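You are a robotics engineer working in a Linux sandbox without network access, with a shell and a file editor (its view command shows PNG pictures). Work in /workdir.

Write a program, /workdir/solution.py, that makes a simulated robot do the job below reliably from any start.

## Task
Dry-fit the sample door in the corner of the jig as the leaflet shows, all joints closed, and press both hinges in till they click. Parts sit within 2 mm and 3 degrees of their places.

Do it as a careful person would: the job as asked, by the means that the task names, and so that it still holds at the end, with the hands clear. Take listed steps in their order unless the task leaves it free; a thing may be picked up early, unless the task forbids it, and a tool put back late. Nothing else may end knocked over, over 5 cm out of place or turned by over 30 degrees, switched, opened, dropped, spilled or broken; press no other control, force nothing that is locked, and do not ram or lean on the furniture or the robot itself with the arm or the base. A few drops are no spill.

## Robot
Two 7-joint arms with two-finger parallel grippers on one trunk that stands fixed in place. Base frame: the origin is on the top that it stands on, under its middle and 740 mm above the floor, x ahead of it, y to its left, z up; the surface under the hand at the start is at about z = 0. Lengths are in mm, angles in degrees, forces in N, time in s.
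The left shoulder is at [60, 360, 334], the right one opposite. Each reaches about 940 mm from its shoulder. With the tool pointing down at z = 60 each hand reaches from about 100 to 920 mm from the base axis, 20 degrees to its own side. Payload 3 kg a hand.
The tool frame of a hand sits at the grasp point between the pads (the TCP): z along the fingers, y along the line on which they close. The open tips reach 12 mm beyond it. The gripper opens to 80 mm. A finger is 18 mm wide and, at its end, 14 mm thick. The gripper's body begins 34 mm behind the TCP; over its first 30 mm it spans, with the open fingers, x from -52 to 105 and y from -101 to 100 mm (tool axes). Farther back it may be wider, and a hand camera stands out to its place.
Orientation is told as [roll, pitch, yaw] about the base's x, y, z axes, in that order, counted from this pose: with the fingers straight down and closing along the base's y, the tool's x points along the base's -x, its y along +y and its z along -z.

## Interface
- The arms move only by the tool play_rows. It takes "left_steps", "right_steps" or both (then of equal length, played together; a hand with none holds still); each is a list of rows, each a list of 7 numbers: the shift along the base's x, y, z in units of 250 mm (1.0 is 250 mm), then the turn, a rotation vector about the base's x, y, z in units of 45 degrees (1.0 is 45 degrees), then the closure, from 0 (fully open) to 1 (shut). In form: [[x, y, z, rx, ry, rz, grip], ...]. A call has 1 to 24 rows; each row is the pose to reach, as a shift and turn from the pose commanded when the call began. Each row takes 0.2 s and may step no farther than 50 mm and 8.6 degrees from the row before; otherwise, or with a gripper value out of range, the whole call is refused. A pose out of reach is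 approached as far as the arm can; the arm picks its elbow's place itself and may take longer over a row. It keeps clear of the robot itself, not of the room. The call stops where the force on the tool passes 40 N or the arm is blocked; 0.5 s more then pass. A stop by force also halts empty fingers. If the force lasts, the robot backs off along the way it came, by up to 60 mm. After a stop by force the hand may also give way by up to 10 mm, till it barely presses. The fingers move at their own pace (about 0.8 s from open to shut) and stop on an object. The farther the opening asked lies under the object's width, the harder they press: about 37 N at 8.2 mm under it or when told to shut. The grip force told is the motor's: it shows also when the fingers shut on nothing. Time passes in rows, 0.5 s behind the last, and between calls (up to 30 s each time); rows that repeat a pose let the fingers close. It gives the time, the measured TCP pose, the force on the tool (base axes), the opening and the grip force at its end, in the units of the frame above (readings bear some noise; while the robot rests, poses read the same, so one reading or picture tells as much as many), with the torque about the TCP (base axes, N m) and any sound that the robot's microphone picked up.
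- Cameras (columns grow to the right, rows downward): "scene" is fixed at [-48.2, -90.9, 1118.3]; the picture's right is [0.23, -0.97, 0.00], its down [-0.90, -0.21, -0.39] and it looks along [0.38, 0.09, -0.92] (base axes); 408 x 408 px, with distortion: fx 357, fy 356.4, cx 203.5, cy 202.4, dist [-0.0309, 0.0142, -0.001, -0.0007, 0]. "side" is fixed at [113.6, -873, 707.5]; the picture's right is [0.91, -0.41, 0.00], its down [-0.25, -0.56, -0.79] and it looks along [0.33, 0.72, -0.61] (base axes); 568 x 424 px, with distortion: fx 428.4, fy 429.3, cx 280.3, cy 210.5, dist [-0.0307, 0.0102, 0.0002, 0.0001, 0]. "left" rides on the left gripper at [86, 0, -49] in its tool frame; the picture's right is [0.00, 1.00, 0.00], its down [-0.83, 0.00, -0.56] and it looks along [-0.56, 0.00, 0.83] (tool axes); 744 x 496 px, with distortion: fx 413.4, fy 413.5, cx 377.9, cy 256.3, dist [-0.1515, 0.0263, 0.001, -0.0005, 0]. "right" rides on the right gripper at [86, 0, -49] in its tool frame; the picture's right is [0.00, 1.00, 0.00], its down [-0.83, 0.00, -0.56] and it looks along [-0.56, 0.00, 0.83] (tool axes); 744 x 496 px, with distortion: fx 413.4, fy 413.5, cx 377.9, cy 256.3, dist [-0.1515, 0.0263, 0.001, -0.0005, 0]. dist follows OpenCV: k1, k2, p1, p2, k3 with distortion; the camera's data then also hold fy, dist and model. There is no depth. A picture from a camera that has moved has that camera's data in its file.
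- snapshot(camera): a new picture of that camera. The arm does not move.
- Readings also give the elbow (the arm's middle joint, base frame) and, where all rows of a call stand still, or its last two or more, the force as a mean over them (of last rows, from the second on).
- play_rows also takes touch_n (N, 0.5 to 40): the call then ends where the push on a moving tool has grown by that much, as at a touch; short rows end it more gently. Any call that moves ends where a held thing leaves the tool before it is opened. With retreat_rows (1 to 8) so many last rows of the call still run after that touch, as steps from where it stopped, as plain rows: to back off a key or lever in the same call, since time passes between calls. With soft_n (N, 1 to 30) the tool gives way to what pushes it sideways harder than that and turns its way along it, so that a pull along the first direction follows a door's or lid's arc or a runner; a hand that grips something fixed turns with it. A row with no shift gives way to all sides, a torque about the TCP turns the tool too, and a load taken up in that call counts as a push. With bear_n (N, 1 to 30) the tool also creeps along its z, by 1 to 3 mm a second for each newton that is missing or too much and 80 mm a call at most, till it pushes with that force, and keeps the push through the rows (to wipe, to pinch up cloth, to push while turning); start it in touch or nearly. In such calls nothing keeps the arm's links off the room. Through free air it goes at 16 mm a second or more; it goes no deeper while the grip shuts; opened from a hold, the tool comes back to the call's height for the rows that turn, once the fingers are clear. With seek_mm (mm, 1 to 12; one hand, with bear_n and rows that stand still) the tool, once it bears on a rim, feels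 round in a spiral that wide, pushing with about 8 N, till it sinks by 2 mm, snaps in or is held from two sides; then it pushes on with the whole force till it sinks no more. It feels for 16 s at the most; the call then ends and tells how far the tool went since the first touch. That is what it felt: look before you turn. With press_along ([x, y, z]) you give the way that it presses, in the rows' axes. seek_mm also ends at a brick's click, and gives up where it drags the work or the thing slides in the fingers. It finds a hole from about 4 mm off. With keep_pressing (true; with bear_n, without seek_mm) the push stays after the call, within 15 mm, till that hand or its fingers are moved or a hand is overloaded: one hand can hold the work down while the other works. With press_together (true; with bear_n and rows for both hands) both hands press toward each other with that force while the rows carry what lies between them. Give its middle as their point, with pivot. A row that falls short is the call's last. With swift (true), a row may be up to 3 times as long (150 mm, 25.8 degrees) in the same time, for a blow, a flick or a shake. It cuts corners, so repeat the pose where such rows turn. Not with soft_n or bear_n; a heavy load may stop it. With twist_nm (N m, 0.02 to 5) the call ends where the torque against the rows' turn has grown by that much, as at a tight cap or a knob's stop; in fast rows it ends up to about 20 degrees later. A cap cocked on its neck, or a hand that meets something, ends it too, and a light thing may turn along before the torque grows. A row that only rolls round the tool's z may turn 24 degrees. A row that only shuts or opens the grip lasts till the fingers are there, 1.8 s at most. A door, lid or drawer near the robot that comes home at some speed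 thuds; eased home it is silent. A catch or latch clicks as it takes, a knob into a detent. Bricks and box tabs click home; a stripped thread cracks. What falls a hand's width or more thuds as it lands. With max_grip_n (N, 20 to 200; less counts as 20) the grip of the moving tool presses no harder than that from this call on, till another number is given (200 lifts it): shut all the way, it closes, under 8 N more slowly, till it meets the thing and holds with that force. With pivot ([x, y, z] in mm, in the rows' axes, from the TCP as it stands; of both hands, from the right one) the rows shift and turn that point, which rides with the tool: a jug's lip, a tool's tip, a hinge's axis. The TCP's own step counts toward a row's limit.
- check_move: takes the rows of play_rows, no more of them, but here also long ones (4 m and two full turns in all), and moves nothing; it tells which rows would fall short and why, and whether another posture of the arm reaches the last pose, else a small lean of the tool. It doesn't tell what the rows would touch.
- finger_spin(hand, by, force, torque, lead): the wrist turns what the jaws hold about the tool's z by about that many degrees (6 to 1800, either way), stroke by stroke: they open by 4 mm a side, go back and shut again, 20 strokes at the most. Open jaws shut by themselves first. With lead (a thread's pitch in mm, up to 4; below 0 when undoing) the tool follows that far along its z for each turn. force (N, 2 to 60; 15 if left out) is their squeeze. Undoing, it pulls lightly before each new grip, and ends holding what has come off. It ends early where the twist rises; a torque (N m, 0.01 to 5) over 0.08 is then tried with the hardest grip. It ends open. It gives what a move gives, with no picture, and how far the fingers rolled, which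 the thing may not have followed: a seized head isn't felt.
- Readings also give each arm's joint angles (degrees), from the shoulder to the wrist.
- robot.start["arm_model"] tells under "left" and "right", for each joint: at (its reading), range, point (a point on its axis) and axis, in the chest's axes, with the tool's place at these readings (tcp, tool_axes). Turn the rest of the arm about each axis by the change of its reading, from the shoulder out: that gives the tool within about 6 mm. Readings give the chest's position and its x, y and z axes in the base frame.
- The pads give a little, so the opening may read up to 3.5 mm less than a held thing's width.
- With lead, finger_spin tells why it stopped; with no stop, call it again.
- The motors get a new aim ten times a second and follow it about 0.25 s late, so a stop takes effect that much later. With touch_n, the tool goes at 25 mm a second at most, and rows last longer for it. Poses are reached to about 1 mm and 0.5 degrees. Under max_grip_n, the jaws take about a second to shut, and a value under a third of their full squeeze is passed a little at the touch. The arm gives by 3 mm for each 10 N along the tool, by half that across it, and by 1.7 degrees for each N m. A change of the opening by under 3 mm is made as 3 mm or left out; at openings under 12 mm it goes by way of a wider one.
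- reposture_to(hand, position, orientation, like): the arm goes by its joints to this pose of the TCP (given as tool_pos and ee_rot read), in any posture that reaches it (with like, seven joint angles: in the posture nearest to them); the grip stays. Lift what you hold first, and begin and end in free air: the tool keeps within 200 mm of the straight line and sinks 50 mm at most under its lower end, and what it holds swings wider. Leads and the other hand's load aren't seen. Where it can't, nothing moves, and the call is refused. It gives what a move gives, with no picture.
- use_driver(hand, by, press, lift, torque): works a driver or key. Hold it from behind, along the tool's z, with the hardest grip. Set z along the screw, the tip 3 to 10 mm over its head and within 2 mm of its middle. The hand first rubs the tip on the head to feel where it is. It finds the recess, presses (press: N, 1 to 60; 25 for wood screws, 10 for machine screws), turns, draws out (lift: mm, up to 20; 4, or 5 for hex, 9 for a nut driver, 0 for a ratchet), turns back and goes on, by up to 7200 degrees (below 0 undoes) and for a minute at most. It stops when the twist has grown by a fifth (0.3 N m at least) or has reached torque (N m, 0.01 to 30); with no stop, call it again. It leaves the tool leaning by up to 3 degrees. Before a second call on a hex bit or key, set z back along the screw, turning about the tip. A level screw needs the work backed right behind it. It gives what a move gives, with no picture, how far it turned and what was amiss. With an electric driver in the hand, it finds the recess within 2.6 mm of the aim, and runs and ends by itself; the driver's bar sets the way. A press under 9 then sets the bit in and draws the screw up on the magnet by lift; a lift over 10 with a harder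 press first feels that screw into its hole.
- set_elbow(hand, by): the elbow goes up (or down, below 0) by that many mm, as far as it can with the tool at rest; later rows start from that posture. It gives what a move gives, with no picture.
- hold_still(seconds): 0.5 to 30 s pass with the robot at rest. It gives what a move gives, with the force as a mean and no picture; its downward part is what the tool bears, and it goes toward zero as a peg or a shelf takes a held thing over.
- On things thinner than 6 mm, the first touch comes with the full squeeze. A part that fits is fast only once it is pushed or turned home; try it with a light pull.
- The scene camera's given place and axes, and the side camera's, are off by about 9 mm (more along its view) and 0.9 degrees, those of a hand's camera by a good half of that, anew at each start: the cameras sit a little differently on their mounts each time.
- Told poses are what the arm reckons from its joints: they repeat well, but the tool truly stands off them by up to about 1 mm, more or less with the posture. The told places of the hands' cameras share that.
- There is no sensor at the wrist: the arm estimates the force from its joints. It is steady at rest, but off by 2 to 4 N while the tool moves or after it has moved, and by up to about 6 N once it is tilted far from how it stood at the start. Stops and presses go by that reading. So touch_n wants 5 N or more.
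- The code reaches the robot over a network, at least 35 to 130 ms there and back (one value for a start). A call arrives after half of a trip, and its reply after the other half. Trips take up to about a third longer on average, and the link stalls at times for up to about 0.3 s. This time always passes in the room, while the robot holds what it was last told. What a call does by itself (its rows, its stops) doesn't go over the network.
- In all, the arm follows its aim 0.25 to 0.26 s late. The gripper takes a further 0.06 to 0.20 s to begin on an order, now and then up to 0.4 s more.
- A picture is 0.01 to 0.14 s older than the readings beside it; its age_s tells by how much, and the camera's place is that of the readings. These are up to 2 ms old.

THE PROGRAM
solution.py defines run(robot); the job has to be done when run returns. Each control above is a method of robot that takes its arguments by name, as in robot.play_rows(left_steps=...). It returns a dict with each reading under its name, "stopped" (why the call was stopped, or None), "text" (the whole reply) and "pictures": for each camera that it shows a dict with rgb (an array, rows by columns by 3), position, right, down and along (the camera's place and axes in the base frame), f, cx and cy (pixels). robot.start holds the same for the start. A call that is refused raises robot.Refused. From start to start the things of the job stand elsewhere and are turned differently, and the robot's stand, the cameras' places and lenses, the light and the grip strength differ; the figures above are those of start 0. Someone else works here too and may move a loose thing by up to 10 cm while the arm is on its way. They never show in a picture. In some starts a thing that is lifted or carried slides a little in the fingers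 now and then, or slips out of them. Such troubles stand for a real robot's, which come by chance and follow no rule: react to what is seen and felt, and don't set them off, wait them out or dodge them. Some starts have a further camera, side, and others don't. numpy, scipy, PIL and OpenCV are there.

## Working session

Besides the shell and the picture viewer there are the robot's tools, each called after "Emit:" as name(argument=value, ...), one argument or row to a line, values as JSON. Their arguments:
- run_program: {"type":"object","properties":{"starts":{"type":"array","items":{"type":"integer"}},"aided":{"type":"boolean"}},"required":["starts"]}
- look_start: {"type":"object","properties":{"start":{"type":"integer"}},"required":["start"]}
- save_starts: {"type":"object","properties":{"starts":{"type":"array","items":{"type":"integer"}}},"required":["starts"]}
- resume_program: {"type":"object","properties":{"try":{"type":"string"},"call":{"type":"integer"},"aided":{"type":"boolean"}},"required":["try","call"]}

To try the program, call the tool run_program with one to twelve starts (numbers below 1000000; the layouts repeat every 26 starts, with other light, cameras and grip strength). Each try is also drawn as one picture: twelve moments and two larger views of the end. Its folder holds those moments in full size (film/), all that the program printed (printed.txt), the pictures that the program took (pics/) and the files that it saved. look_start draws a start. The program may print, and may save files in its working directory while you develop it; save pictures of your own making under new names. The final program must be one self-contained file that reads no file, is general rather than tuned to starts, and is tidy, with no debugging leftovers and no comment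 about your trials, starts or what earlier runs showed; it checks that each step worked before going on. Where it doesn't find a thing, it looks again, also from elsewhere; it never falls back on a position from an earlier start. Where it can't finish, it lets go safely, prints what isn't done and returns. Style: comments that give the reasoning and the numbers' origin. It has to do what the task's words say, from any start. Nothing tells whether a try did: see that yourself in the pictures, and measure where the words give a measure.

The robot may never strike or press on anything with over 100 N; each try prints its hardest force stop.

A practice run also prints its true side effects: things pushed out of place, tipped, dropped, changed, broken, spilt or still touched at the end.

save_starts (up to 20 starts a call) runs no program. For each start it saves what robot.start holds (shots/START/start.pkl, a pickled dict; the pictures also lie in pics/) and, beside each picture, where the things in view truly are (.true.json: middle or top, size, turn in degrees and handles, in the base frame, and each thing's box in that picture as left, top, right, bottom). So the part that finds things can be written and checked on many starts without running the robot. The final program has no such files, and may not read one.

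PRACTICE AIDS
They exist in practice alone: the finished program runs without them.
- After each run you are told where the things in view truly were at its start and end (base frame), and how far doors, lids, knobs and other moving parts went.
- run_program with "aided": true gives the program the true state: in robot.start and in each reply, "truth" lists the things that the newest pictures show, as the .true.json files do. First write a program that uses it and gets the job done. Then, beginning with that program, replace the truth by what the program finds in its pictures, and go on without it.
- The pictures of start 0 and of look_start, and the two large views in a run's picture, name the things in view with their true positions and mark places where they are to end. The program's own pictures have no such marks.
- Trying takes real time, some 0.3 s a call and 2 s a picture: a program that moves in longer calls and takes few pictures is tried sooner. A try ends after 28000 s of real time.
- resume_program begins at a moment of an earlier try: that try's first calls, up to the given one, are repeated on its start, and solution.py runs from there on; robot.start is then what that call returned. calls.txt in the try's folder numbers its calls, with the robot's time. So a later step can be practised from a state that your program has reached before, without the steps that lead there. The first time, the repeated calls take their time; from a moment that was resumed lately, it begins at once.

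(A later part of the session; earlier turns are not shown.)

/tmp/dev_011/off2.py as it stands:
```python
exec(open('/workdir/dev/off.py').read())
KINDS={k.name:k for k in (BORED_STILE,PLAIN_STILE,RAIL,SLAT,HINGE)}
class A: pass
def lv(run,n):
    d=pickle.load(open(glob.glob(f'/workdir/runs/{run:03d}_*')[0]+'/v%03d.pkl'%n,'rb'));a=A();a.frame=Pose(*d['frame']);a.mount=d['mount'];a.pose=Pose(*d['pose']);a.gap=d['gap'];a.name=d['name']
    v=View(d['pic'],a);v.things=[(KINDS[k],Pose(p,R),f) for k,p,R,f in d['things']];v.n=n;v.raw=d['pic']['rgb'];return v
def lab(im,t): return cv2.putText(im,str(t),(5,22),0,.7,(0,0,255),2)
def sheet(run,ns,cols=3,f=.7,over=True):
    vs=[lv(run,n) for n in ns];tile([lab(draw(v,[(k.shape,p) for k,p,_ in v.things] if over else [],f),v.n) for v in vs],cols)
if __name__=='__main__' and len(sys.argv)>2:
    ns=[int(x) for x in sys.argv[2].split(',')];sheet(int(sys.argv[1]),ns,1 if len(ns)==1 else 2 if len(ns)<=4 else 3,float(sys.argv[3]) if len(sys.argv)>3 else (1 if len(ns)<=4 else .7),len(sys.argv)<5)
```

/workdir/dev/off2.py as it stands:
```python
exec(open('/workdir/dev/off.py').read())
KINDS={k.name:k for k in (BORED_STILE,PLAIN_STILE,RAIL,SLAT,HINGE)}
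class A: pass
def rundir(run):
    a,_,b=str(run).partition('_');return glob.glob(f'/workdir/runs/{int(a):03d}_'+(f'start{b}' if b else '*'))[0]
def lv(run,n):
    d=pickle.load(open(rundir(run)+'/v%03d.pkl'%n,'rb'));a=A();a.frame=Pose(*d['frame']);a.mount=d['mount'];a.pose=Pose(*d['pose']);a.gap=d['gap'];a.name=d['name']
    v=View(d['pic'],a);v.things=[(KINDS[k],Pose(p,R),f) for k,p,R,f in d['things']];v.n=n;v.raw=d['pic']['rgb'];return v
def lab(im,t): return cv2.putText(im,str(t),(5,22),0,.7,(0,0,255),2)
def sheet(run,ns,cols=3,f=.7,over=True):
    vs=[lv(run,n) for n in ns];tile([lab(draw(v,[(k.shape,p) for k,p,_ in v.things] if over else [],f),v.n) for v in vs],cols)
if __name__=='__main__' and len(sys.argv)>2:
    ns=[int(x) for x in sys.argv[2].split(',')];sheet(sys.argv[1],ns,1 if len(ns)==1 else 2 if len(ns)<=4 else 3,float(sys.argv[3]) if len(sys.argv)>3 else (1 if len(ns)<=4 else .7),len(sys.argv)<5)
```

Emit:
run_program(
  starts=[140,141,142,143,144,145,146,147,148,149,150,151],
)

```text
start 140: the program ran to its end; ended at 877 s after 605 calls; force stops 10, the hardest at 75 N; side effects: none; picture: runs/032_start140/film.png
truly, at the start (base frame, mm): bored stile middle [462.0, 301.0, 10.0], turned -1.0 degrees; door rail middle [223.0, 468.0, 10.0], turned -5.0 degrees; door rail middle [521.0, 463.0, 10.0], turned 179.0 degrees; plain stile middle [377.0, 388.0, 10.0], turned 0.0 degrees; beaded slat middle [187.0, -242.0, 15.0], turned -114.0 degrees; beaded slat middle [250.0, -274.0, 15.0], turned -116.0 degrees; beaded slat middle [314.0, -302.0, 15.0], turned -114.0 degrees; beaded slat middle [377.0, -333.0, 15.0], turned -116.0 degrees; cup hinge middle [609.0, -261.0, 9.0], turned -75.0 degrees; cup hinge middle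 [539.0, -423.0, 9.0], turned -79.0 degrees; leaflet middle [647.0, 29.0, 133.0], turned -91.0 degrees; palm sander switch middle [899.0, -367.0, 223.0], turned to -0.0 degrees (shut 0.0, open 50.0); line laser switch middle [915.0, 90.0, 273.0], turned to -0.0 degrees (shut 0.0, open 50.0); palm sander middle [957.0, -297.0, 221.0], turned -130.0 degrees; line laser middle [920.0, 85.0, 211.0], turned -90.0 degrees; toe kick clip middle [495.0, -521.0, 14.0], turned -96.0 degrees
truly, at the end (base frame, mm): bored stile middle [472.0, 57.0, 22.0], turned -90.0 degrees; door rail middle [223.0, 468.0, 10.0], turned -5.0 degrees; door rail middle [372.0, 181.0, 22.0], turned 0.0 degrees; plain stile middle [377.0, 388.0, 10.0], turned 0.0 degrees; beaded slat middle [392.0, -103.0, 24.0], turned -11.0 degrees; beaded slat middle [352.0, 56.0, 21.0], turned 89.0 degrees; beaded slat middle [392.0, 56.0, 21.0], turned -91.0 degrees; beaded slat middle [432.0, 56.0, 21.0], turned -91.0 degrees; cup hinge middle [609.0, -261.0, 9.0], turned -75.0 degrees; cup hinge middle [539.0, -423.0, 9.0], turned -79.0 degrees; leg mount middle [387.0, -602.0, 28.0], turned 0.0 degrees; leg mount middle [273.0, -602.0, 28.0], turned 0.0 degrees; leg mount middle [387.0, -522.0, 28.0], turned 0.0 degrees; leg mount middle [273.0, -522.0, 28.0], turned 0.0 degrees; drilled board middle [330.0, -562.0, 10.0], turned -90.0 degrees; toe kick clip middle [495.0, -602.0, 14.0], turned -82.0 degrees
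truly, parts that move: palm sander switch turns from 0 (shut) to 50 (open) degrees: -0 at the start, -0 to -0 on the way, -0 at the end; line laser switch turns from 0 (shut) to 50 (open) degrees: -0 at the start, -0 to -0 on the way, -0 at the end; moisture meter power button slides from 0 (shut) to 3 (open) mm: -0 at the start, -0 to -0 on the way, -0 at the end; sander pad turns from 0 (shut) to 360 (open) degrees: -0 at the start, -0 to -0 on the way, -0 at the end
Stopped: the slat had to be dragged out first.
Not done: slat 4, second rail, plain stile, first hinge, second hinge, a last look that shows all joints closed

start 141: the program ran to its end; ended at 1945 s after 1019 calls; force stops 0; side effects: cl clip was pushed out of place; cl clip was pushed out of place; picture: runs/032_start141/film.png
truly, at the start (base frame, mm): bored stile middle [308.0, 369.0, 10.0], turned 4.0 degrees; door rail middle [264.0, 542.0, 10.0], turned -6.0 degrees; door rail middle [592.0, 432.0, 10.0], turned -15.0 degrees; plain stile middle [276.0, 453.0, 10.0], turned 1.0 degrees; beaded slat middle [212.0, -232.0, 15.0], turned -98.0 degrees; beaded slat middle [281.0, -244.0, 15.0], turned -99.0 degrees; beaded slat middle [350.0, -253.0, 15.0], turned -98.0 degrees; beaded slat middle [419.0, -266.0, 15.0], turned -99.0 degrees; cup hinge middle [514.0, -395.0, 9.0], turned -97.0 degrees; cup hinge middle [632.0, -223.0, 9.0], turned -40.0 degrees; leaflet middle [654.0, 103.0, 133.0], turned -90.0 degrees; toe kick clip middle [495.0, -471.0, 14.0], turned -96.0 degrees; palm sander switch middle [898.0, -318.0, 223.0], turned to -0.0 degrees (shut 0.0, open 50.0); leg mount middle [387.0, -472.0, 28.0], turned 0.0 degrees; slat rest middle [316.0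, -248.0, 6.0], turned -99.0 degrees; battery pack middle [930.0, -280.0, 297.0], turned -130.0 degrees
truly, at the end (base frame, mm): bored stile middle [473.0, 107.0, 22.0], turned -90.0 degrees; door rail middle [373.0, -17.0, 22.0], turned -180.0 degrees; door rail middle [373.0, 231.0, 22.0], turned 0.0 degrees; plain stile middle [272.0, 107.0, 22.0], turned 90.0 degrees; beaded slat middle [313.0, 106.0, 21.0], turned 90.0 degrees; beaded slat middle [353.0, 108.0, 21.0], turned -90.0 degrees; beaded slat middle [393.0, 107.0, 21.0], turned -90.0 degrees; beaded slat middle [433.0, 106.0, 21.0], turned -90.0 degrees; cup hinge middle [426.0, -533.0, 23.0], turned -125.0 degrees; cup hinge middle [632.0, -223.0, 9.0], turned -40.0 degrees; leg mount middle [386.0, -552.0, 28.0], turned -1.0 degrees; leg mount middle [273.0, -552.0, 28.0], turned 0.0 degrees; leg mount middle [387.0, -472.0, 28.0], turned 0.0 degrees; leg mount middle [273.0, -472.0, 28.0], turned 0.0 degrees; drilled board middle [330.0, -512.0, 10.0], turned -90.0 degrees; toe kick clip middle [510.0, -583.0, 14.0], turned -117.0 degrees
truly, parts that move: palm sander switch turns from 0 (shut) to 50 (open) degrees: -0 at the start, -0 to -0 on the way, -0 at the end; sander pad turns from 0 (shut) to 360 (open) degrees: -0 at the start, -0 to -0 on the way, -0 at the end; moisture meter power button slides from 0 (shut) to 3 (open) mm: -0 at the start, -0 to -0 on the way, -0 at the end; laser measure read button slides from 0 (shut) to 3 (open) mm: -0 at the start, -0 to -0 on the way, -0 at the end
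Stopped: a hinge is nowhere to be seen.
Not done: first hinge, second hinge, a last look that shows all joints closed

start 142: the program ran to its end; ended at 2507 s after 1568 calls; force stops 2, the hardest at 40 N; side effects: none; picture: runs/032_start142/film.png
truly, at the start (base frame, mm): bored stile middle [369.0, 249.0, 10.0], turned -1.0 degrees; door rail middle [312.0, 437.0, 10.0], turned -7.0 degrees; door rail middle [617.0, 366.0, 10.0], turned 77.0 degrees; plain stile middle [377.0, 347.0, 10.0], turned 3.0 degrees; beaded slat middle [245.0, -317.0, 15.0], turned -91.0 degrees; beaded slat middle [315.0, -321.0, 15.0], turned -92.0 degrees; beaded slat middle [385.0, -321.0, 15.0], turned -91.0 degrees; beaded slat middle [455.0, -324.0, 15.0], turned -92.0 degrees; cup hinge middle [592.0, -255.0, 9.0], turned 39.0 degrees; cup hinge middle [554.0, -327.0, 9.0], turned -23.0 degrees; leaflet middle [654.0, 3.0, 133.0], turned -90.0 degrees; slat rest middle [350.0, -320.0, 6.0], turned -92.0 degrees; line laser switch middle [915.0, 40.0, 273.0], turned to -0.0 degrees (shut 0.0, open 50.0); leg mount middle [387.0, -572.0, 28.0], turned 0.0 degrees; toe kick clip middle [495.0, -571.0, 14.0], turned -96.0 degrees; line laser middle [920.0, 35.0, 211.0], turned -90.0 degrees
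truly, at the end (base frame, mm): bored stile middle [472.0, 7.0, 22.0], turned -90.0 degrees; door rail middle [371.0, -117.0, 22.0], turned -180.0 degrees; door rail middle [372.0, 131.0, 22.0], turned 0.0 degrees; plain stile middle [271.0, 7.0, 22.0], turned 90.0 degrees; beaded slat middle [311.0, 8.0, 21.0], turned 90.0 degrees; beaded slat middle [352.0, 8.0, 21.0], turned -90.0 degrees; beaded slat middle [393.0, 8.0, 21.0], turned -90.0 degrees; beaded slat middle [433.0, 8.0, 21.0], turned -90.0 degrees; cup hinge middle [479.0, -83.0, 61.0], turned -90.0 degrees; cup hinge middle [479.0, 97.0, 61.0], turned -91.0 degrees; leg mount middle [387.0, -572.0, 28.0], turned 0.0 degrees; leg mount middle [273.0, -572.0, 28.0], turned 0.0 degrees; leg mount middle [387.0, -652.0, 28.0], turned 0.0 degrees; leg mount middle [273.0, -652.0, 28.0], turned 0.0 degrees; drilled board middle [330.0, -612.0, 10.0], turned -90.0 degrees; toe kick clip middle [495.0, -571.0, 14.0], turned -96.0 degrees
truly, parts that move: line laser switch turns from 0 (shut) to 50 (open) degrees: -0 at the start, -0 to -0 on the way, -0 at the end; moisture meter power button slides from 0 (shut) to 3 (open) mm: -0 at the start, -0 to -0 on the way, -0 at the end; palm sander switch turns from 0 (shut) to 50 (open) degrees: -0 at the start, -0 to -0 on the way, -0 at the end; laser measure read button slides from 0 (shut) to 3 (open) mm: -0 at the start, -0 to -0 on the way, -0 at the end; sander pad turns from 0 (shut) to 360 (open) degrees: -0 at the start, -0 to -0 on the way, -0 at the end
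The door is closed and both hinges have clicked in.

start 143: the program ran to its end; ended at 955 s after 651 calls; force stops 0; side effects: none; picture: runs/032_start143/film.png
truly, at the start (base frame, mm): bored stile middle [375.0, 348.0, 10.0], turned 1.0 degrees; door rail middle [237.0, 523.0, 10.0], turned 3.0 degrees; door rail middle [554.0, 545.0, 10.0], turned -13.0 degrees; plain stile middle [421.0, 434.0, 10.0], turned 4.0 degrees; beaded slat middle [211.0, -200.0, 15.0], turned -103.0 degrees; beaded slat middle [279.0, -218.0, 15.0], turned -104.0 degrees; beaded slat middle [347.0, -233.0, 15.0], turned -103.0 degrees; beaded slat middle [415.0, -251.0, 15.0], turned -104.0 degrees; cup hinge middle [547.0, -217.0, 9.0], turned 91.0 degrees; cup hinge middle [587.0, -347.0, 9.0], turned 77.0 degrees; battery pack middle [930.0, -280.0, 297.0], turned -130.0 degrees; leaflet middle [644.0, 78.0, 133.0], turned -91.0 degrees; moisture meter power button middle [895.0, 30.0, 191.0], slid to -0.0 (shut 0.0, open 3.0); palm sander middle [957.0, -247.0, 221.0], turned -130.0 degrees; laser measure read button middle [960.0, -70.0, 189.0], slid to -0.0 (shut 0.0, open 3.0); sander pad middle [930.0, -280.0, 166.0], turned to -0.0 degrees (shut 0.0, open 360.0)
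truly, at the end (base frame, mm): bored stile middle [472.0, 107.0, 22.0], turned -90.0 degrees; door rail middle [372.0, -16.0, 22.0], turned 180.0 degrees; door rail middle [372.0, 231.0, 22.0], turned 0.0 degrees; plain stile middle [272.0, 107.0, 22.0], turned 90.0 degrees; beaded slat middle [312.0, 107.0, 21.0], turned 90.0 degrees; beaded slat middle [353.0, 108.0, 21.0], turned -90.0 degrees; beaded slat middle [393.0, 108.0, 21.0], turned -90.0 degrees; beaded slat middle [433.0, 107.0, 21.0], turned -90.0 degrees; cup hinge middle [479.0, 17.0, 61.0], turned -90.0 degrees; cup hinge middle [479.0, 197.0, 61.0], turned -90.0 degrees; leg mount middle [273.0, -552.0, 28.0], turned 0.0 degrees; leg mount middle [387.0, -552.0, 28.0], turned 0.0 degrees; leg mount middle [273.0, -472.0, 28.0], turned 0.0 degrees; leg mount middle [387.0, -472.0, 28.0], turned 0.0 degrees; drilled board middle [330.0, -512.0, 10.0], turned -90.0 degrees; toe kick clip middle [495.0, -552.0, 14.0], turned -82.0 degrees
truly, parts that move: moisture meter power button slides from 0 (shut) to 3 (open) mm: -0 at the start, -0 to -0 on the way, -0 at the end; laser measure read button slides from 0 (shut) to 3 (open) mm: -0 at the start, -0 to -0 on the way, -0 at the end; sander pad turns from 0 (shut) to 360 (open) degrees: -0 at the start, -0 to -0 on the way, -0 at the end; line laser switch turns from 0 (shut) to 50 (open) degrees: -0 at the start, -0 to -0 on the way, -0 at the end
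The door is closed and both hinges have clicked in.

start 144: the program ran to its end; ended at 995 s after 647 calls; force stops 0; side effects: none; picture: runs/032_start144/film.png
truly, at the start (base frame, mm): bored stile middle [375.0, 348.0, 10.0], turned 1.0 degrees; door rail middle [172.0, 493.0, 10.0], turned 135.0 degrees; door rail middle [603.0, 524.0, 10.0], turned -2.0 degrees; plain stile middle [425.0, 426.0, 10.0], turned 0.0 degrees; beaded slat middle [213.0, -218.0, 15.0], turned -104.0 degrees; beaded slat middle [280.0, -237.0, 15.0], turned -105.0 degrees; beaded slat middle [348.0, -253.0, 15.0], turned -104.0 degrees; beaded slat middle [415.0, -273.0, 15.0], turned -105.0 degrees; cup hinge middle [606.0, -175.0, 9.0], turned 87.0 degrees; cup hinge middle [545.0, -278.0, 9.0], turned 83.0 degrees; leaflet middle [650.0, 102.0, 133.0], turned -89.0 degrees; battery pack middle [930.0, -280.0, 297.0], turned -130.0 degrees; palm sander switch middle [898.0, -318.0, 223.0], turned to -0.0 degrees (shut 0.0, open 50.0); moisture meter power button middle [895.0, 30.0, 191.0], slid to -0.0 (shut 0.0, open 3.0); palm sander middle [957.0, -247.0, 221.0], turned -130.0 degrees; laser measure read button middle [960.0, -70.0, 189.0], slid to -0.0 (shut 0.0, open 3.0)
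truly, at the end (base frame, mm): bored stile middle [472.0, 106.0, 22.0], turned -90.0 degrees; door rail middle [372.0, -17.0, 22.0], turned 180.0 degrees; door rail middle [372.0, 231.0, 22.0], turned 0.0 degrees; plain stile middle [272.0, 107.0, 22.0], turned 90.0 degrees; beaded slat middle [313.0, 106.0, 21.0], turned 91.0 degrees; beaded slat middle [353.0, 108.0, 21.0], turned -89.0 degrees; beaded slat middle [393.0, 107.0, 21.0], turned -89.0 degrees; beaded slat middle [433.0, 107.0, 21.0], turned -89.0 degrees; cup hinge middle [479.0, 16.0, 61.0], turned -90.0 degrees; cup hinge middle [479.0, 196.0, 61.0], turned -90.0 degrees; leg mount middle [387.0, -552.0, 28.0], turned 0.0 degrees; leg mount middle [273.0, -552.0, 28.0], turned 0.0 degrees; leg mount middle [387.0, -472.0, 28.0], turned 0.0 degrees; leg mount middle [273.0, -472.0, 28.0], turned 0.0 degrees; drilled board middle [330.0, -512.0, 10.0], turned -90.0 degrees; toe kick clip middle [495.0, -553.0, 14.0], turned -82.0 degrees
truly, parts that move: palm sander switch turns from 0 (shut) to 50 (open) degrees: -0 at the start, -0 to -0 on the way, -0 at the end; moisture meter power button slides from 0 (shut) to 3 (open) mm: -0 at the start, -0 to -0 on the way, -0 at the end; laser measure read button slides from 0 (shut) to 3 (open) mm: -0 at the start, -0 to -0 on the way, -0 at the end; line laser switch turns from 0 (shut) to 50 (open) degrees: -0 at the start, -0 to -0 on the way, -0 at the end; sander pad turns from 0 (shut) to 360 (open) degrees: -0 at the start, -0 to -0 on the way, -0 at the end
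The door is closed and both hinges have clicked in.

start 145: the program ran to its end; ended at 1105 s after 763 calls; force stops 1, the hardest at 50 N; side effects: none; picture: runs/032_start145/film.png
truly, at the start (base frame, mm): bored stile middle [285.0, 297.0, 10.0], turned 6.0 degrees; door rail middle [163.0, 508.0, 10.0], turned 5.0 degrees; door rail middle [403.0, 485.0, 10.0], turned 0.0 degrees; plain stile middle [372.0, 395.0, 10.0], turned -2.0 degrees; beaded slat middle [203.0, -269.0, 15.0], turned -105.0 degrees; beaded slat middle [270.0, -290.0, 15.0], turned -106.0 degrees; beaded slat middle [338.0, -307.0, 15.0], turned -105.0 degrees; beaded slat middle [404.0, -328.0, 15.0], turned -106.0 degrees; cup hinge middle [531.0, -370.0, 9.0], turned -107.0 degrees; cup hinge middle [527.0, -258.0, 9.0], turned -58.0 degrees; line laser switch middle [865.0, 90.0, 273.0], turned to -0.0 degrees (shut 0.0, open 50.0); line laser middle [870.0, 85.0, 211.0], turned -90.0 degrees; leaflet middle [594.0, 53.0, 133.0], turned -90.0 degrees; battery pack middle [880.0, -330.0, 297.0], turned -130.0 degrees; palm sander switch middle [848.0, -368.0, 223.0], turned to -0.0 degrees (shut 0.0, open 50.0); moisture meter power button middle [845.0, -20.0, 191.0], slid to -0.0 (shut 0.0, open 3.0)
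truly, at the end (base frame, mm): bored stile middle [422.0, 57.0, 22.0], turned -90.0 degrees; door rail middle [322.0, -68.0, 22.0], turned -180.0 degrees; door rail middle [322.0, 181.0, 22.0], turned 0.0 degrees; plain stile middle [222.0, 57.0, 22.0], turned 90.0 degrees; beaded slat middle [263.0, 56.0, 21.0], turned 90.0 degrees; beaded slat middle [303.0, 56.0, 21.0], turned 90.0 degrees; beaded slat middle [343.0, 58.0, 21.0], turned -90.0 degrees; beaded slat middle [383.0, 56.0, 21.0], turned -90.0 degrees; cup hinge middle [429.0, 147.0, 61.0], turned -91.0 degrees; cup hinge middle [429.0, -33.0, 61.0], turned -90.0 degrees; leg mount middle [337.0, -602.0, 28.0], turned 0.0 degrees; leg mount middle [337.0, -522.0, 28.0], turned 0.0 degrees; leg mount middle [223.0, -602.0, 28.0], turned 0.0 degrees; leg mount middle [223.0, -522.0, 28.0], turned 0.0 degrees; drilled board middle [280.0, -562.0, 10.0], turned -90.0 degrees; toe kick clip middle [445.0, -603.0, 14.0], turned -82.0 degrees
truly, parts that move: line laser switch turns from 0 (shut) to 50 (open) degrees: -0 at the start, -0 to -0 on the way, -0 at the end; palm sander switch turns from 0 (shut) to 50 (open) degrees: -0 at the start, -0 to -0 on the way, -0 at the end; moisture meter power button slides from 0 (shut) to 3 (open) mm: -0 at the start, -0 to -0 on the way, -0 at the end; sander pad turns from 0 (shut) to 360 (open) degrees: -0 at the start, -0 to -0 on the way, -0 at the end; laser measure read button slides from 0 (shut) to 3 (open) mm: -0 at the start, -0 to -0 on the way, -0 at the end
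The door is closed and both hinges have clicked in.

start 146: the program ran to its end; ended at 1027 s after 681 calls; force stops 0; side effects: none; picture: runs/032_start146/film.png
truly, at the start (base frame, mm): bored stile middle [377.0, 336.0, 10.0], turned 3.0 degrees; door rail middle [238.0, 531.0, 10.0], turned 5.0 degrees; door rail middle [616.0, 459.0, 10.0], turned -89.0 degrees; plain stile middle [385.0, 448.0, 10.0], turned 0.0 degrees; beaded slat middle [193.0, -193.0, 15.0], turned -99.0 degrees; beaded slat middle [262.0, -206.0, 15.0], turned -100.0 degrees; beaded slat middle [331.0, -216.0, 15.0], turned -99.0 degrees; beaded slat middle [400.0, -229.0, 15.0], turned -100.0 degrees; cup hinge middle [622.0, -181.0, 9.0], turned 123.0 degrees; cup hinge middle [490.0, -364.0, 9.0], turned -179.0 degrees; battery pack middle [930.0, -280.0, 297.0], turned -130.0 degrees; moisture meter power button middle [895.0, 30.0, 191.0], slid to -0.0 (shut 0.0, open 3.0); palm sander switch middle [898.0, -318.0, 223.0], turned to -0.0 degrees (shut 0.0, open 50.0); leaflet middle [654.0, 103.0, 133.0], turned -90.0 degrees; palm sander middle [957.0, -247.0, 221.0], turned -130.0 degrees; laser measure read button middle [960.0, -70.0, 189.0], slid to -0.0 (shut 0.0, open 3.0)
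truly, at the end (base frame, mm): bored stile middle [472.0, 107.0, 22.0], turned -90.0 degrees; door rail middle [372.0, -17.0, 22.0], turned -180.0 degrees; door rail middle [372.0, 231.0, 22.0], turned 0.0 degrees; plain stile middle [272.0, 107.0, 22.0], turned 90.0 degrees; beaded slat middle [312.0, 106.0, 21.0], turned 90.0 degrees; beaded slat middle [353.0, 108.0, 21.0], turned -90.0 degrees; beaded slat middle [393.0, 107.0, 21.0], turned -90.0 degrees; beaded slat middle [433.0, 107.0, 21.0], turned -90.0 degrees; cup hinge middle [479.0, 17.0, 61.0], turned -90.0 degrees; cup hinge middle [479.0, 197.0, 61.0], turned -90.0 degrees; leg mount middle [387.0, -552.0, 28.0], turned 0.0 degrees; leg mount middle [273.0, -552.0, 28.0], turned 0.0 degrees; leg mount middle [387.0, -472.0, 28.0], turned 0.0 degrees; leg mount middle [273.0, -472.0, 28.0], turned 0.0 degrees; drilled board middle [330.0, -512.0, 10.0], turned -90.0 degrees; toe kick clip middle [495.0, -553.0, 14.0], turned -82.0 degrees
truly, parts that move: moisture meter power button slides from 0 (shut) to 3 (open) mm: -0 at the start, -0 to -0 on the way, -0 at the end; palm sander switch turns from 0 (shut) to 50 (open) degrees: -0 at the start, -0 to -0 on the way, -0 at the end; laser measure read button slides from 0 (shut) to 3 (open) mm: -0 at the start, -0 to -0 on the way, -0 at the end; line laser switch turns from 0 (shut) to 50 (open) degrees: -0 at the start, -0 to -0 on the way, -0 at the end; sander pad turns from 0 (shut) to 360 (open) degrees: -0 at the start, -0 to -0 on the way, -0 at the end
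The door is closed and both hinges have clicked in.

start 147: the program ran to its end; ended at 1027 s after 661 calls; force stops 0; side effects: none; picture: runs/032_start147/film.png
truly, at the start (base frame, mm): bored stile middle [320.0, 343.0, 10.0], turned 1.0 degrees; door rail middle [285.0, 548.0, 10.0], turned -1.0 degrees; door rail middle [464.0, 541.0, 10.0], turned -2.0 degrees; plain stile middle [478.0, 445.0, 10.0], turned -2.0 degrees; beaded slat middle [191.0, -232.0, 15.0], turned -85.0 degrees; beaded slat middle [261.0, -228.0, 15.0], turned -86.0 degrees; beaded slat middle [331.0, -220.0, 15.0], turned -85.0 degrees; beaded slat middle [401.0, -216.0, 15.0], turned -86.0 degrees; cup hinge middle [639.0, -183.0, 9.0], turned -102.0 degrees; cup hinge middle [504.0, -210.0, 9.0], turned -124.0 degrees; leaflet middle [645.0, 94.0, 133.0], turned -89.0 degrees; moisture meter power button middle [895.0, 30.0, 191.0], slid to -0.0 (shut 0.0, open 3.0); moisture meter middle [926.0, 30.0, 174.0], turned 0.0 degrees; slat rest middle [296.0, -223.0, 6.0], turned -85.0 degrees; laser measure read button middle [960.0, -70.0, 189.0], slid to -0.0 (shut 0.0, open 3.0); palm sander middle [957.0, -247.0, 221.0], turned -130.0 degrees
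truly, at the end (base frame, mm): bored stile middle [472.0, 106.0, 22.0], turned -90.0 degrees; door rail middle [372.0, -18.0, 22.0], turned 180.0 degrees; door rail middle [372.0, 231.0, 22.0], turned 0.0 degrees; plain stile middle [272.0, 107.0, 22.0], turned 90.0 degrees; beaded slat middle [312.0, 108.0, 21.0], turned 91.0 degrees; beaded slat middle [353.0, 107.0, 21.0], turned -89.0 degrees; beaded slat middle [393.0, 106.0, 21.0], turned -89.0 degrees; beaded slat middle [433.0, 107.0, 21.0], turned -89.0 degrees; cup hinge middle [479.0, 16.0, 61.0], turned -90.0 degrees; cup hinge middle [479.0, 196.0, 61.0], turned -90.0 degrees; leg mount middle [387.0, -552.0, 28.0], turned 0.0 degrees; leg mount middle [273.0, -552.0, 28.0], turned 0.0 degrees; leg mount middle [387.0, -472.0, 28.0], turned 0.0 degrees; leg mount middle [273.0, -472.0, 28.0], turned 0.0 degrees; drilled board middle [330.0, -512.0, 10.0], turned -90.0 degrees; toe kick clip middle [495.0, -553.0, 14.0], turned -82.0 degrees
truly, parts that move: moisture meter power button slides from 0 (shut) to 3 (open) mm: -0 at the start, -0 to -0 on the way, -0 at the end; laser measure read button slides from 0 (shut) to 3 (open) mm: -0 at the start, -0 to -0 on the way, -0 at the end; line laser switch turns from 0 (shut) to 50 (open) degrees: -0 at the start, -0 to -0 on the way, -0 at the end; sander pad turns from 0 (shut) to 360 (open) degrees: -0 at the start, -0 to -0 on the way, -0 at the end
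The door is closed and both hinges have clicked in.

start 148: the program ran to its end; ended at 978 s after 671 calls; force stops 0; side effects: none; picture: runs/032_start148/film.png
truly, at the start (base frame, mm): bored stile middle [319.0, 241.0, 10.0], turned -176.0 degrees; door rail middle [272.0, 460.0, 10.0], turned 4.0 degrees; door rail middle [591.0, 367.0, 10.0], turned 103.0 degrees; plain stile middle [350.0, 351.0, 10.0], turned 8.0 degrees; beaded slat middle [220.0, -335.0, 15.0], turned -93.0 degrees; beaded slat middle [290.0, -342.0, 15.0], turned -94.0 degrees; beaded slat middle [360.0, -344.0, 15.0], turned -93.0 degrees; beaded slat middle [429.0, -351.0, 15.0], turned -94.0 degrees; cup hinge middle [597.0, -422.0, 9.0], turned -102.0 degrees; cup hinge middle [656.0, -305.0, 9.0], turned -105.0 degrees; leaflet middle [641.0, -17.0, 133.0], turned -92.0 degrees; slat rest middle [325.0, -342.0, 6.0], turned -94.0 degrees; line laser switch middle [915.0, 40.0, 273.0], turned to -0.0 degrees (shut 0.0, open 50.0); line laser middle [920.0, 35.0, 211.0], turned -90.0 degrees; leg mount middle [387.0, -572.0, 28.0], turned 0.0 degrees; moisture meter power button middle [895.0, -70.0, 191.0], slid to -0.0 (shut 0.0, open 3.0)
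truly, at the end (base frame, mm): bored stile middle [472.0, 7.0, 22.0], turned -90.0 degrees; door rail middle [373.0, -117.0, 22.0], turned -180.0 degrees; door rail middle [372.0, 131.0, 22.0], turned 0.0 degrees; plain stile middle [272.0, 7.0, 22.0], turned 90.0 degrees; beaded slat middle [312.0, 8.0, 21.0], turned 91.0 degrees; beaded slat middle [352.0, 8.0, 21.0], turned 91.0 degrees; beaded slat middle [393.0, 8.0, 21.0], turned -89.0 degrees; beaded slat middle [433.0, 8.0, 21.0], turned -89.0 degrees; cup hinge middle [479.0, 97.0, 61.0], turned -90.0 degrees; cup hinge middle [479.0, -83.0, 61.0], turned -90.0 degrees; leg mount middle [387.0, -572.0, 28.0], turned 0.0 degrees; leg mount middle [273.0, -572.0, 28.0], turned 0.0 degrees; leg mount middle [387.0, -652.0, 28.0], turned 0.0 degrees; leg mount middle [273.0, -652.0, 28.0], turned 0.0 degrees; drilled board middle [330.0, -612.0, 10.0], turned -90.0 degrees; toe kick clip middle [495.0, -571.0, 14.0], turned -96.0 degrees
truly, parts that move: line laser switch turns from 0 (shut) to 50 (open) degrees: -0 at the start, -0 to -0 on the way, -0 at the end; moisture meter power button slides from 0 (shut) to 3 (open) mm: -0 at the start, -0 to -0 on the way, -0 at the end; palm sander switch turns from 0 (shut) to 50 (open) degrees: -0 at the start, -0 to -0 on the way, -0 at the end; sander pad turns from 0 (shut) to 360 (open) degrees: -0 at the start, -0 to -0 on the way, -0 at the end; laser measure read button slides from 0 (shut) to 3 (open) mm: -0 at the start, -0 to -0 on the way, -0 at the end
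The door is closed and both hinges have clicked in.

start 149: the program ran to its end; ended at 1690 s after 1047 calls; force stops 0; side effects: none; picture: runs/032_start149/film.png
truly, at the start (base frame, mm): bored stile middle [347.0, 251.0, 10.0], turned -5.0 degrees; door rail middle [257.0, 428.0, 10.0], turned -1.0 degrees; door rail middle [520.0, 451.0, 10.0], turned 2.0 degrees; plain stile middle [418.0, 346.0, 10.0], turned -3.0 degrees; beaded slat middle [246.0, -377.0, 15.0], turned -72.0 degrees; beaded slat middle [313.0, -357.0, 15.0], turned -73.0 degrees; beaded slat middle [379.0, -334.0, 15.0], turned -72.0 degrees; beaded slat middle [447.0, -314.0, 15.0], turned -73.0 degrees; cup hinge middle [594.0, -296.0, 9.0], turned -98.0 degrees; cup hinge middle [647.0, -410.0, 9.0], turned -177.0 degrees; leaflet middle [654.0, 3.0, 133.0], turned -90.0 degrees; slat rest middle [346.0, -345.0, 6.0], turned -72.0 degrees; leg mount middle [387.0, -572.0, 28.0], turned 0.0 degrees; toe kick clip middle [495.0, -571.0, 14.0], turned -96.0 degrees; line laser middle [920.0, 35.0, 211.0], turned -90.0 degrees; leg mount middle [273.0, -572.0, 28.0], turned 0.0 degrees
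truly, at the end (base frame, mm): bored stile middle [472.0, 7.0, 22.0], turned -90.0 degrees; door rail middle [373.0, -117.0, 22.0], turned -180.0 degrees; door rail middle [372.0, 131.0, 22.0], turned 0.0 degrees; plain stile middle [272.0, 7.0, 22.0], turned 90.0 degrees; beaded slat middle [314.0, 7.0, 21.0], turned -90.0 degrees; beaded slat middle [354.0, 8.0, 21.0], turned 90.0 degrees; beaded slat middle [394.0, 7.0, 21.0], turned -90.0 degrees; beaded slat middle [434.0, 8.0, 21.0], turned -90.0 degrees; cup hinge middle [479.0, -83.0, 61.0], turned -90.0 degrees; cup hinge middle [479.0, 97.0, 61.0], turned -90.0 degrees; leg mount middle [387.0, -572.0, 28.0], turned 0.0 degrees; leg mount middle [273.0, -572.0, 28.0], turned 0.0 degrees; leg mount middle [387.0, -652.0, 28.0], turned 0.0 degrees; leg mount middle [273.0, -652.0, 28.0], turned 0.0 degrees; drilled board middle [330.0, -612.0, 10.0], turned -90.0 degrees; toe kick clip middle [495.0, -571.0, 14.0], turned -96.0 degrees
truly, parts that move: moisture meter power button slides from 0 (shut) to 3 (open) mm: -0 at the start, -0 to -0 on the way, -0 at the end; palm sander switch turns from 0 (shut) to 50 (open) degrees: -0 at the start, -0 to -0 on the way, -0 at the end; sander pad turns from 0 (shut) to 360 (open) degrees: -0 at the start, -0 to -0 on the way, -0 at the end; laser measure read button slides from 0 (shut) to 3 (open) mm: -0 at the start, -0 to -0 on the way, -0 at the end
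The door is closed and both hinges have clicked in.

start 150: the program ran to its end; ended at 1118 s after 706 calls; force stops 0; side effects: none; picture: runs/032_start150/film.png
truly, at the start (base frame, mm): bored stile middle [310.0, 336.0, 10.0], turned -1.0 degrees; door rail middle [208.0, 537.0, 10.0], turned -5.0 degrees; door rail middle [405.0, 541.0, 10.0], turned 11.0 degrees; plain stile middle [283.0, 437.0, 10.0], turned 2.0 degrees; beaded slat middle [155.0, -216.0, 15.0], turned -86.0 degrees; beaded slat middle [225.0, -215.0, 15.0], turned -88.0 degrees; beaded slat middle [295.0, -209.0, 15.0], turned -86.0 degrees; beaded slat middle [365.0, -207.0, 15.0], turned -88.0 degrees; cup hinge middle [467.0, -275.0, 9.0], turned 175.0 degrees; cup hinge middle [575.0, -181.0, 9.0], turned -102.0 degrees; leaflet middle [604.0, 103.0, 133.0], turned -90.0 degrees; moisture meter power button middle [845.0, 30.0, 191.0], slid to -0.0 (shut 0.0, open 3.0); battery pack middle [880.0, -280.0, 297.0], turned -130.0 degrees; palm sander middle [907.0, -247.0, 221.0], turned -130.0 degrees; moisture meter middle [876.0, 30.0, 174.0], turned 0.0 degrees; sander pad middle [880.0, -280.0, 166.0], turned to -0.0 degrees (shut 0.0, open 360.0)
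truly, at the end (base frame, mm): bored stile middle [422.0, 107.0, 22.0], turned -90.0 degrees; door rail middle [322.0, -17.0, 22.0], turned 180.0 degrees; door rail middle [322.0, 231.0, 22.0], turned 0.0 degrees; plain stile middle [222.0, 106.0, 22.0], turned 90.0 degrees; beaded slat middle [263.0, 107.0, 21.0], turned 90.0 degrees; beaded slat middle [303.0, 108.0, 21.0], turned 90.0 degrees; beaded slat middle [343.0, 108.0, 21.0], turned -90.0 degrees; beaded slat middle [383.0, 107.0, 21.0], turned -90.0 degrees; cup hinge middle [429.0, 197.0, 61.0], turned -90.0 degrees; cup hinge middle [429.0, 17.0, 61.0], turned -90.0 degrees; leg mount middle [337.0, -552.0, 28.0], turned 0.0 degrees; leg mount middle [223.0, -552.0, 28.0], turned 0.0 degrees; leg mount middle [337.0, -472.0, 28.0], turned 0.0 degrees; drilled board middle [280.0, -512.0, 10.0], turned -90.0 degrees; toe kick clip middle [445.0, -552.0, 14.0], turned -82.0 degrees; leg mount middle [223.0, -472.0, 28.0], turned 0.0 degrees
truly, parts that move: moisture meter power button slides from 0 (shut) to 3 (open) mm: -0 at the start, -0 to -0 on the way, -0 at the end; sander pad turns from 0 (shut) to 360 (open) degrees: -0 at the start, -0 to -0 on the way, -0 at the end; line laser switch turns from 0 (shut) to 50 (open) degrees: -0 at the start, -0 to -0 on the way, -0 at the end
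The door is closed and both hinges have clicked in.

start 151: the program ran to its end; ended at 928 s after 601 calls; force stops 0; side effects: none; picture: runs/032_start151/film.png
truly, at the start (base frame, mm): bored stile middle [350.0, 349.0, 10.0], turned 0.0 degrees; door rail middle [312.0, 529.0, 10.0], turned 9.0 degrees; door rail middle [557.0, 510.0, 10.0], turned 21.0 degrees; plain stile middle [293.0, 428.0, 10.0], turned -1.0 degrees; beaded slat middle [194.0, -265.0, 15.0], turned -80.0 degrees; beaded slat middle [263.0, -255.0, 15.0], turned -81.0 degrees; beaded slat middle [332.0, -241.0, 15.0], turned -80.0 degrees; beaded slat middle [401.0, -231.0, 15.0], turned -81.0 degrees; cup hinge middle [495.0, -147.0, 42.0], turned -70.0 degrees; cup hinge middle [637.0, -265.0, 9.0], turned -154.0 degrees; leaflet middle [654.0, 103.0, 133.0], turned -90.0 degrees; slat rest middle [297.0, -247.0, 6.0], turned -80.0 degrees; line laser switch middle [915.0, 140.0, 273.0], turned to -0.0 degrees (shut 0.0, open 50.0); moisture meter power button middle [895.0, 30.0, 191.0], slid to -0.0 (shut 0.0, open 3.0); line laser middle [920.0, 135.0, 211.0], turned -90.0 degrees; palm sander switch middle [898.0, -318.0, 223.0], turned to -0.0 degrees (shut 0.0, open 50.0)
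truly, at the end (base frame, mm): bored stile middle [472.0, 107.0, 22.0], turned -90.0 degrees; door rail middle [372.0, -17.0, 22.0], turned 180.0 degrees; door rail middle [372.0, 231.0, 22.0], turned 0.0 degrees; plain stile middle [272.0, 107.0, 22.0], turned 90.0 degrees; beaded slat middle [313.0, 106.0, 21.0], turned 90.0 degrees; beaded slat middle [353.0, 108.0, 21.0], turned 90.0 degrees; beaded slat middle [393.0, 106.0, 21.0], turned -90.0 degrees; beaded slat middle [433.0, 106.0, 21.0], turned 90.0 degrees; cup hinge middle [479.0, 17.0, 61.0], turned -90.0 degrees; cup hinge middle [479.0, 197.0, 61.0], turned -90.0 degrees; leg mount middle [273.0, -552.0, 28.0], turned 0.0 degrees; leg mount middle [387.0, -552.0, 28.0], turned 0.0 degrees; leg mount middle [273.0, -472.0, 28.0], turned 0.0 degrees; leg mount middle [387.0, -472.0, 28.0], turned 0.0 degrees; drilled board middle [330.0, -512.0, 10.0], turned -90.0 degrees; toe kick clip middle [495.0, -553.0, 14.0], turned -82.0 degrees
truly, parts that move: line laser switch turns from 0 (shut) to 50 (open) degrees: -0 at the start, -0 to -0 on the way, -0 at the end; moisture meter power button slides from 0 (shut) to 3 (open) mm: -0 at the start, -0 to -0 on the way, -0 at the end; palm sander switch turns from 0 (shut) to 50 (open) degrees: -0 at the start, -0 to -0 on the way, -0 at the end; sander pad turns from 0 (shut) to 360 (open) degrees: -0 at the start, -0 to -0 on the way, -0 at the end; laser measure read button slides from 0 (shut) to 3 (open) mm: -0 at the start, -0 to -0 on the way, -0 at the end
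The door is closed and both hinges have clicked in.
```

```bash
cd /workdir; grep -n "" runs/032_start140/log.txt | grep -v "fit \|best \|TEXT" | sed -n '42,84p' | cut -c1-185; grep -o "stops so far.\{0,30\}" runs/032_start140/log.txt | uniq | head
```

```text
45:t444 slat 4 offset [123.93, 300.33, -6.6] yaw -24.29  t0.0
46: > lay
47:  TROUBLE the left arm was stopped: stopped (left hand): the held thing left the tool; the commanded pose is now the measured one
50: > search
59:t502 slat 4 offset [-102.3, -153.85, 6.0] yaw -89.86  t0.0
60:t506 REVIEW (-0.1 0.2 -0.1) (-0.3 -0.3 -0.0) (0.0 0.8 -0.2) (0.0 1.0 -0.3) (-0.1 0.8 -0.6)
61:t509 slat 4 offset [-102.48, -153.59, 6.0] yaw -89.89  t0.0
62: > lay
63:  TROUBLE no arm reaches there
64: > drag
65:  move l t518 aim [86.6 -1.2 43.6] d [-0.2 -0.3  0. ] F [ 0.6 -2.2  0.5] gap 0.0 J [28, 15, -4, 157, 6, 9, -102] stopped in row 11 (left hand): the force on the tool changed by as mu
66:  move l t520 aim [81.8 -7.7 43.4] d [0. 0. 0.] F [ 0.4 -0.9 -0.8] gap 0.0 J [26, 15, -3, 157, 7, 8, -104] stopped in row 3 (left hand): the force on the tool passed its limit at 59 
68:  dragged to [81.8 -7.7 30.6] y0.1 t0.0 l t521 aim [81.8 -7.7 77.4] d [ 1.  -0.2 -0.5] F [ 2.1 -3.2 -1.9] gap 0.0 J [28, 8, -5, 158, 4, 14, -102]  
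69:  TROUBLE the slat had to be dragged out first
71:t525 slat 4 offset [-102.2, -153.98, 6.0] yaw -89.97  t0.0
72:t528 REVIEW (-0.1 -0.2 0.1) (0.9 -0.5 0.1) (-0.0 0.2 0.0) (0.0 0.5 -0.3) (0.2 0.5 -0.6)
73:t530 slat 4 offset [-102.41, -155.42, 6.0] yaw 89.95  t0.0
74: > lay
75:  TROUBLE no arm reaches there
76: > drag
77:  move l t540 aim [86.6 -3.  43.9] d [-0.6 -0.5  0. ] F [1.3 0.5 0.1] gap 0.0 J [29, 15, -4, 157, 8, 8, 17] stopped in row 10 (left hand): the force on the tool changed by as much as
78:  move l t541 aim [83.6 -6.6 43.5] d [0. 0. 0.] F [1.9 0.1 0.2] gap 0.0 J [27, 15, -3, 157, 8, 8, 15] stopped in row 2 (left hand): the force on the tool passed its limit at 56  
80:  dragged to [83.6 -6.6 30.6] y-0.1 t0.0 l t542 aim [83.6 -6.6 77.5] d [ 0.6 -0.2 -0.2] F [ 1.4 -2.3 -3.1] gap 0.0 J [29, 8, -6, 158, 5, 14, 18]  
81:  TROUBLE the slat had to be dragged out first
82:  OTHER POSTURE l [5, -2, 0, 147, 36, 55, 39] [21, -2, -16, 147, 35, 55, 39]
84:t545 slat 4 offset [-102.23, -154.77, 6.0] yaw 89.99  t0.0
85:t547 REVIEW (-0.8 0.2 0.1) (-0.4 -0.6 0.1) (0.0 0.8 -0.3) (0.0 0.9 -0.3) (-0.2 0.7 -0.7)
86:t550 slat 4 offset [-102.52, -155.05, 6.0] yaw -89.98  t0.0
87: > lay
88:  TROUBLE no arm reaches there
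89: > drag
90:  move l t558 aim [86.5 -2.7 43.3] d [-0.1 -0.1  0. ] F [ 0.8 -2.6  1.9] gap 0.0 J [25, 15, -2, 157, 3, 8, -70] stopped in row 11 (left hand): the force on the tool changed by as muc
91:  move l t559 aim [86.5 -2.7 39.3] d [ 0.  -0.1  3.9] F [ 4.9 -3.6 12.8] gap 0.0 J [25, 15, -2, 157, 3, 8, -70]  
92:  move l t560 aim [84.4 -5.7 43.4] d [0. 0. 0.] F [ 8.6 -4.7 14.9] gap 0.0 J [24, 15, -1, 157, 3, 8, -70] stopped in row 2 (left hand): the force on the tool passed its limit at 49  
94:  dragged to [84.4 -5.7 30.6] y0.0 t0.0 l t561 aim [84.4 -5.7 77.4] d [ 0.7 -0.2 -0.1] F [ 1.8 -2.3 -2.5] gap 0.0 J [25, 8, -2, 158, 1, 14, -69]  
95:  TROUBLE the slat had to be dragged out first
97:t567 slat 4 offset [-99.33, -154.36, 6.0] yaw 89.98  t0.0
98:t569 REVIEW (-0.6 0.0 0.1) (-0.2 -0.4 0.1) (0.0 0.8 -0.3) (0.0 0.9 -0.3) (-0.1 0.8 -0.6)
99:t573 slat 4 offset [-101.87, -154.1, 6.0] yaw 89.98  t0.0
100: > lay
101:  TROUBLE no arm reaches there
102: > drag
103:  move l t581 aim [87.2 -1.7 43.6] d [0.3 0.3 0. ] F [ 1.4 -3.2  0.8] gap 0.0 J [28, 15, -4, 157, 8, 8, 17] stopped in row 10 (left hand): the force on the tool changed by as much a
stops so far: 1, the hardest at 59 N / sto
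stops so far: 2, the hardest at 59 N / sto
stops so far: 3, the hardest at 59 N / sto
stops so far: 4, the hardest at 70 N / sto
stops so far: 5, the hardest at 70 N / sto
stops so far: 6, the hardest at 70 N / sto
stops so far: 7, the hardest at 75 N / sto
stops so far: 8, the hardest at 75 N / sto
stops so far: 9, the hardest at 75 N / sto
stops so far: 10, the hardest at 75 N / st
```

```bash
cd /workdir; sed -n '47,59p' runs/032_start140/log.txt | cut -c1-150
```

```text
  TROUBLE the left arm was stopped: stopped (left hand): the held thing left the tool; the commanded pose is now the measured one
  best measure [51] [ 89.1 263.2 129.6] y-155.0 t1.4 moved [-5.1 -0.1  0. ] s0.12 w0.06 k1.50
  fit measure [51] [ 88.9 262.3 130.7] y-154.5 t1.3 moved [-0.2 -1.   1.1] s0.12 w0.06 k1.33 
 > search
  best measure [53] [109.5 307.4  18. ] y169.2 t0.0 moved [ 2.  -1.2  0. ] s0.50 w0.00 k2.25
  fit measure [53] [109.7 305.7  24.8] y169.2 t0.2 moved [ 0.2 -1.7  6.8] s0.51 w0.00 k3.94 
  best measure [52, 53] [107.6 307.9  18. ] y169.2 t0.0 moved [ 0.2 -0.7  0. ] s0.54 w0.00 k1.81
  fit measure [52, 53] [104.3 311.8  19.1] y169.1 t23.6 moved [-3.3  3.9  1.1] s0.89 w0.00 k2.63 
  best measure [55] [104.9 308.4  18. ] y169.2 t0.0 moved [-0.  -0.6  0. ] s0.47 w0.00 k4.12
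  fit measure [55] [107.1 306.5  23.9] y169.2 t0.2 moved [ 2.1 -1.9  5.9] s0.47 w0.00 k4.91 
  best measure [54, 55] [104.8 308.6  18. ] y169.3 t0.0 moved [-0.2 -0.4  0. ] s0.53 w0.00 k2.82
  best measure [58] [86.8 -1.4 30.6] y0.1 t0.0 moved [2.6 4.7 0. ] s0.89 w1.00 k0.69
t502 slat 4 offset [-102.3, -153.85, 6.0] yaw -89.86  t0.0
```

```bash
cd /workdir; python3 dev/off2.py 32_140 52,53,58,60 0.85
```

```text
(no output)
```

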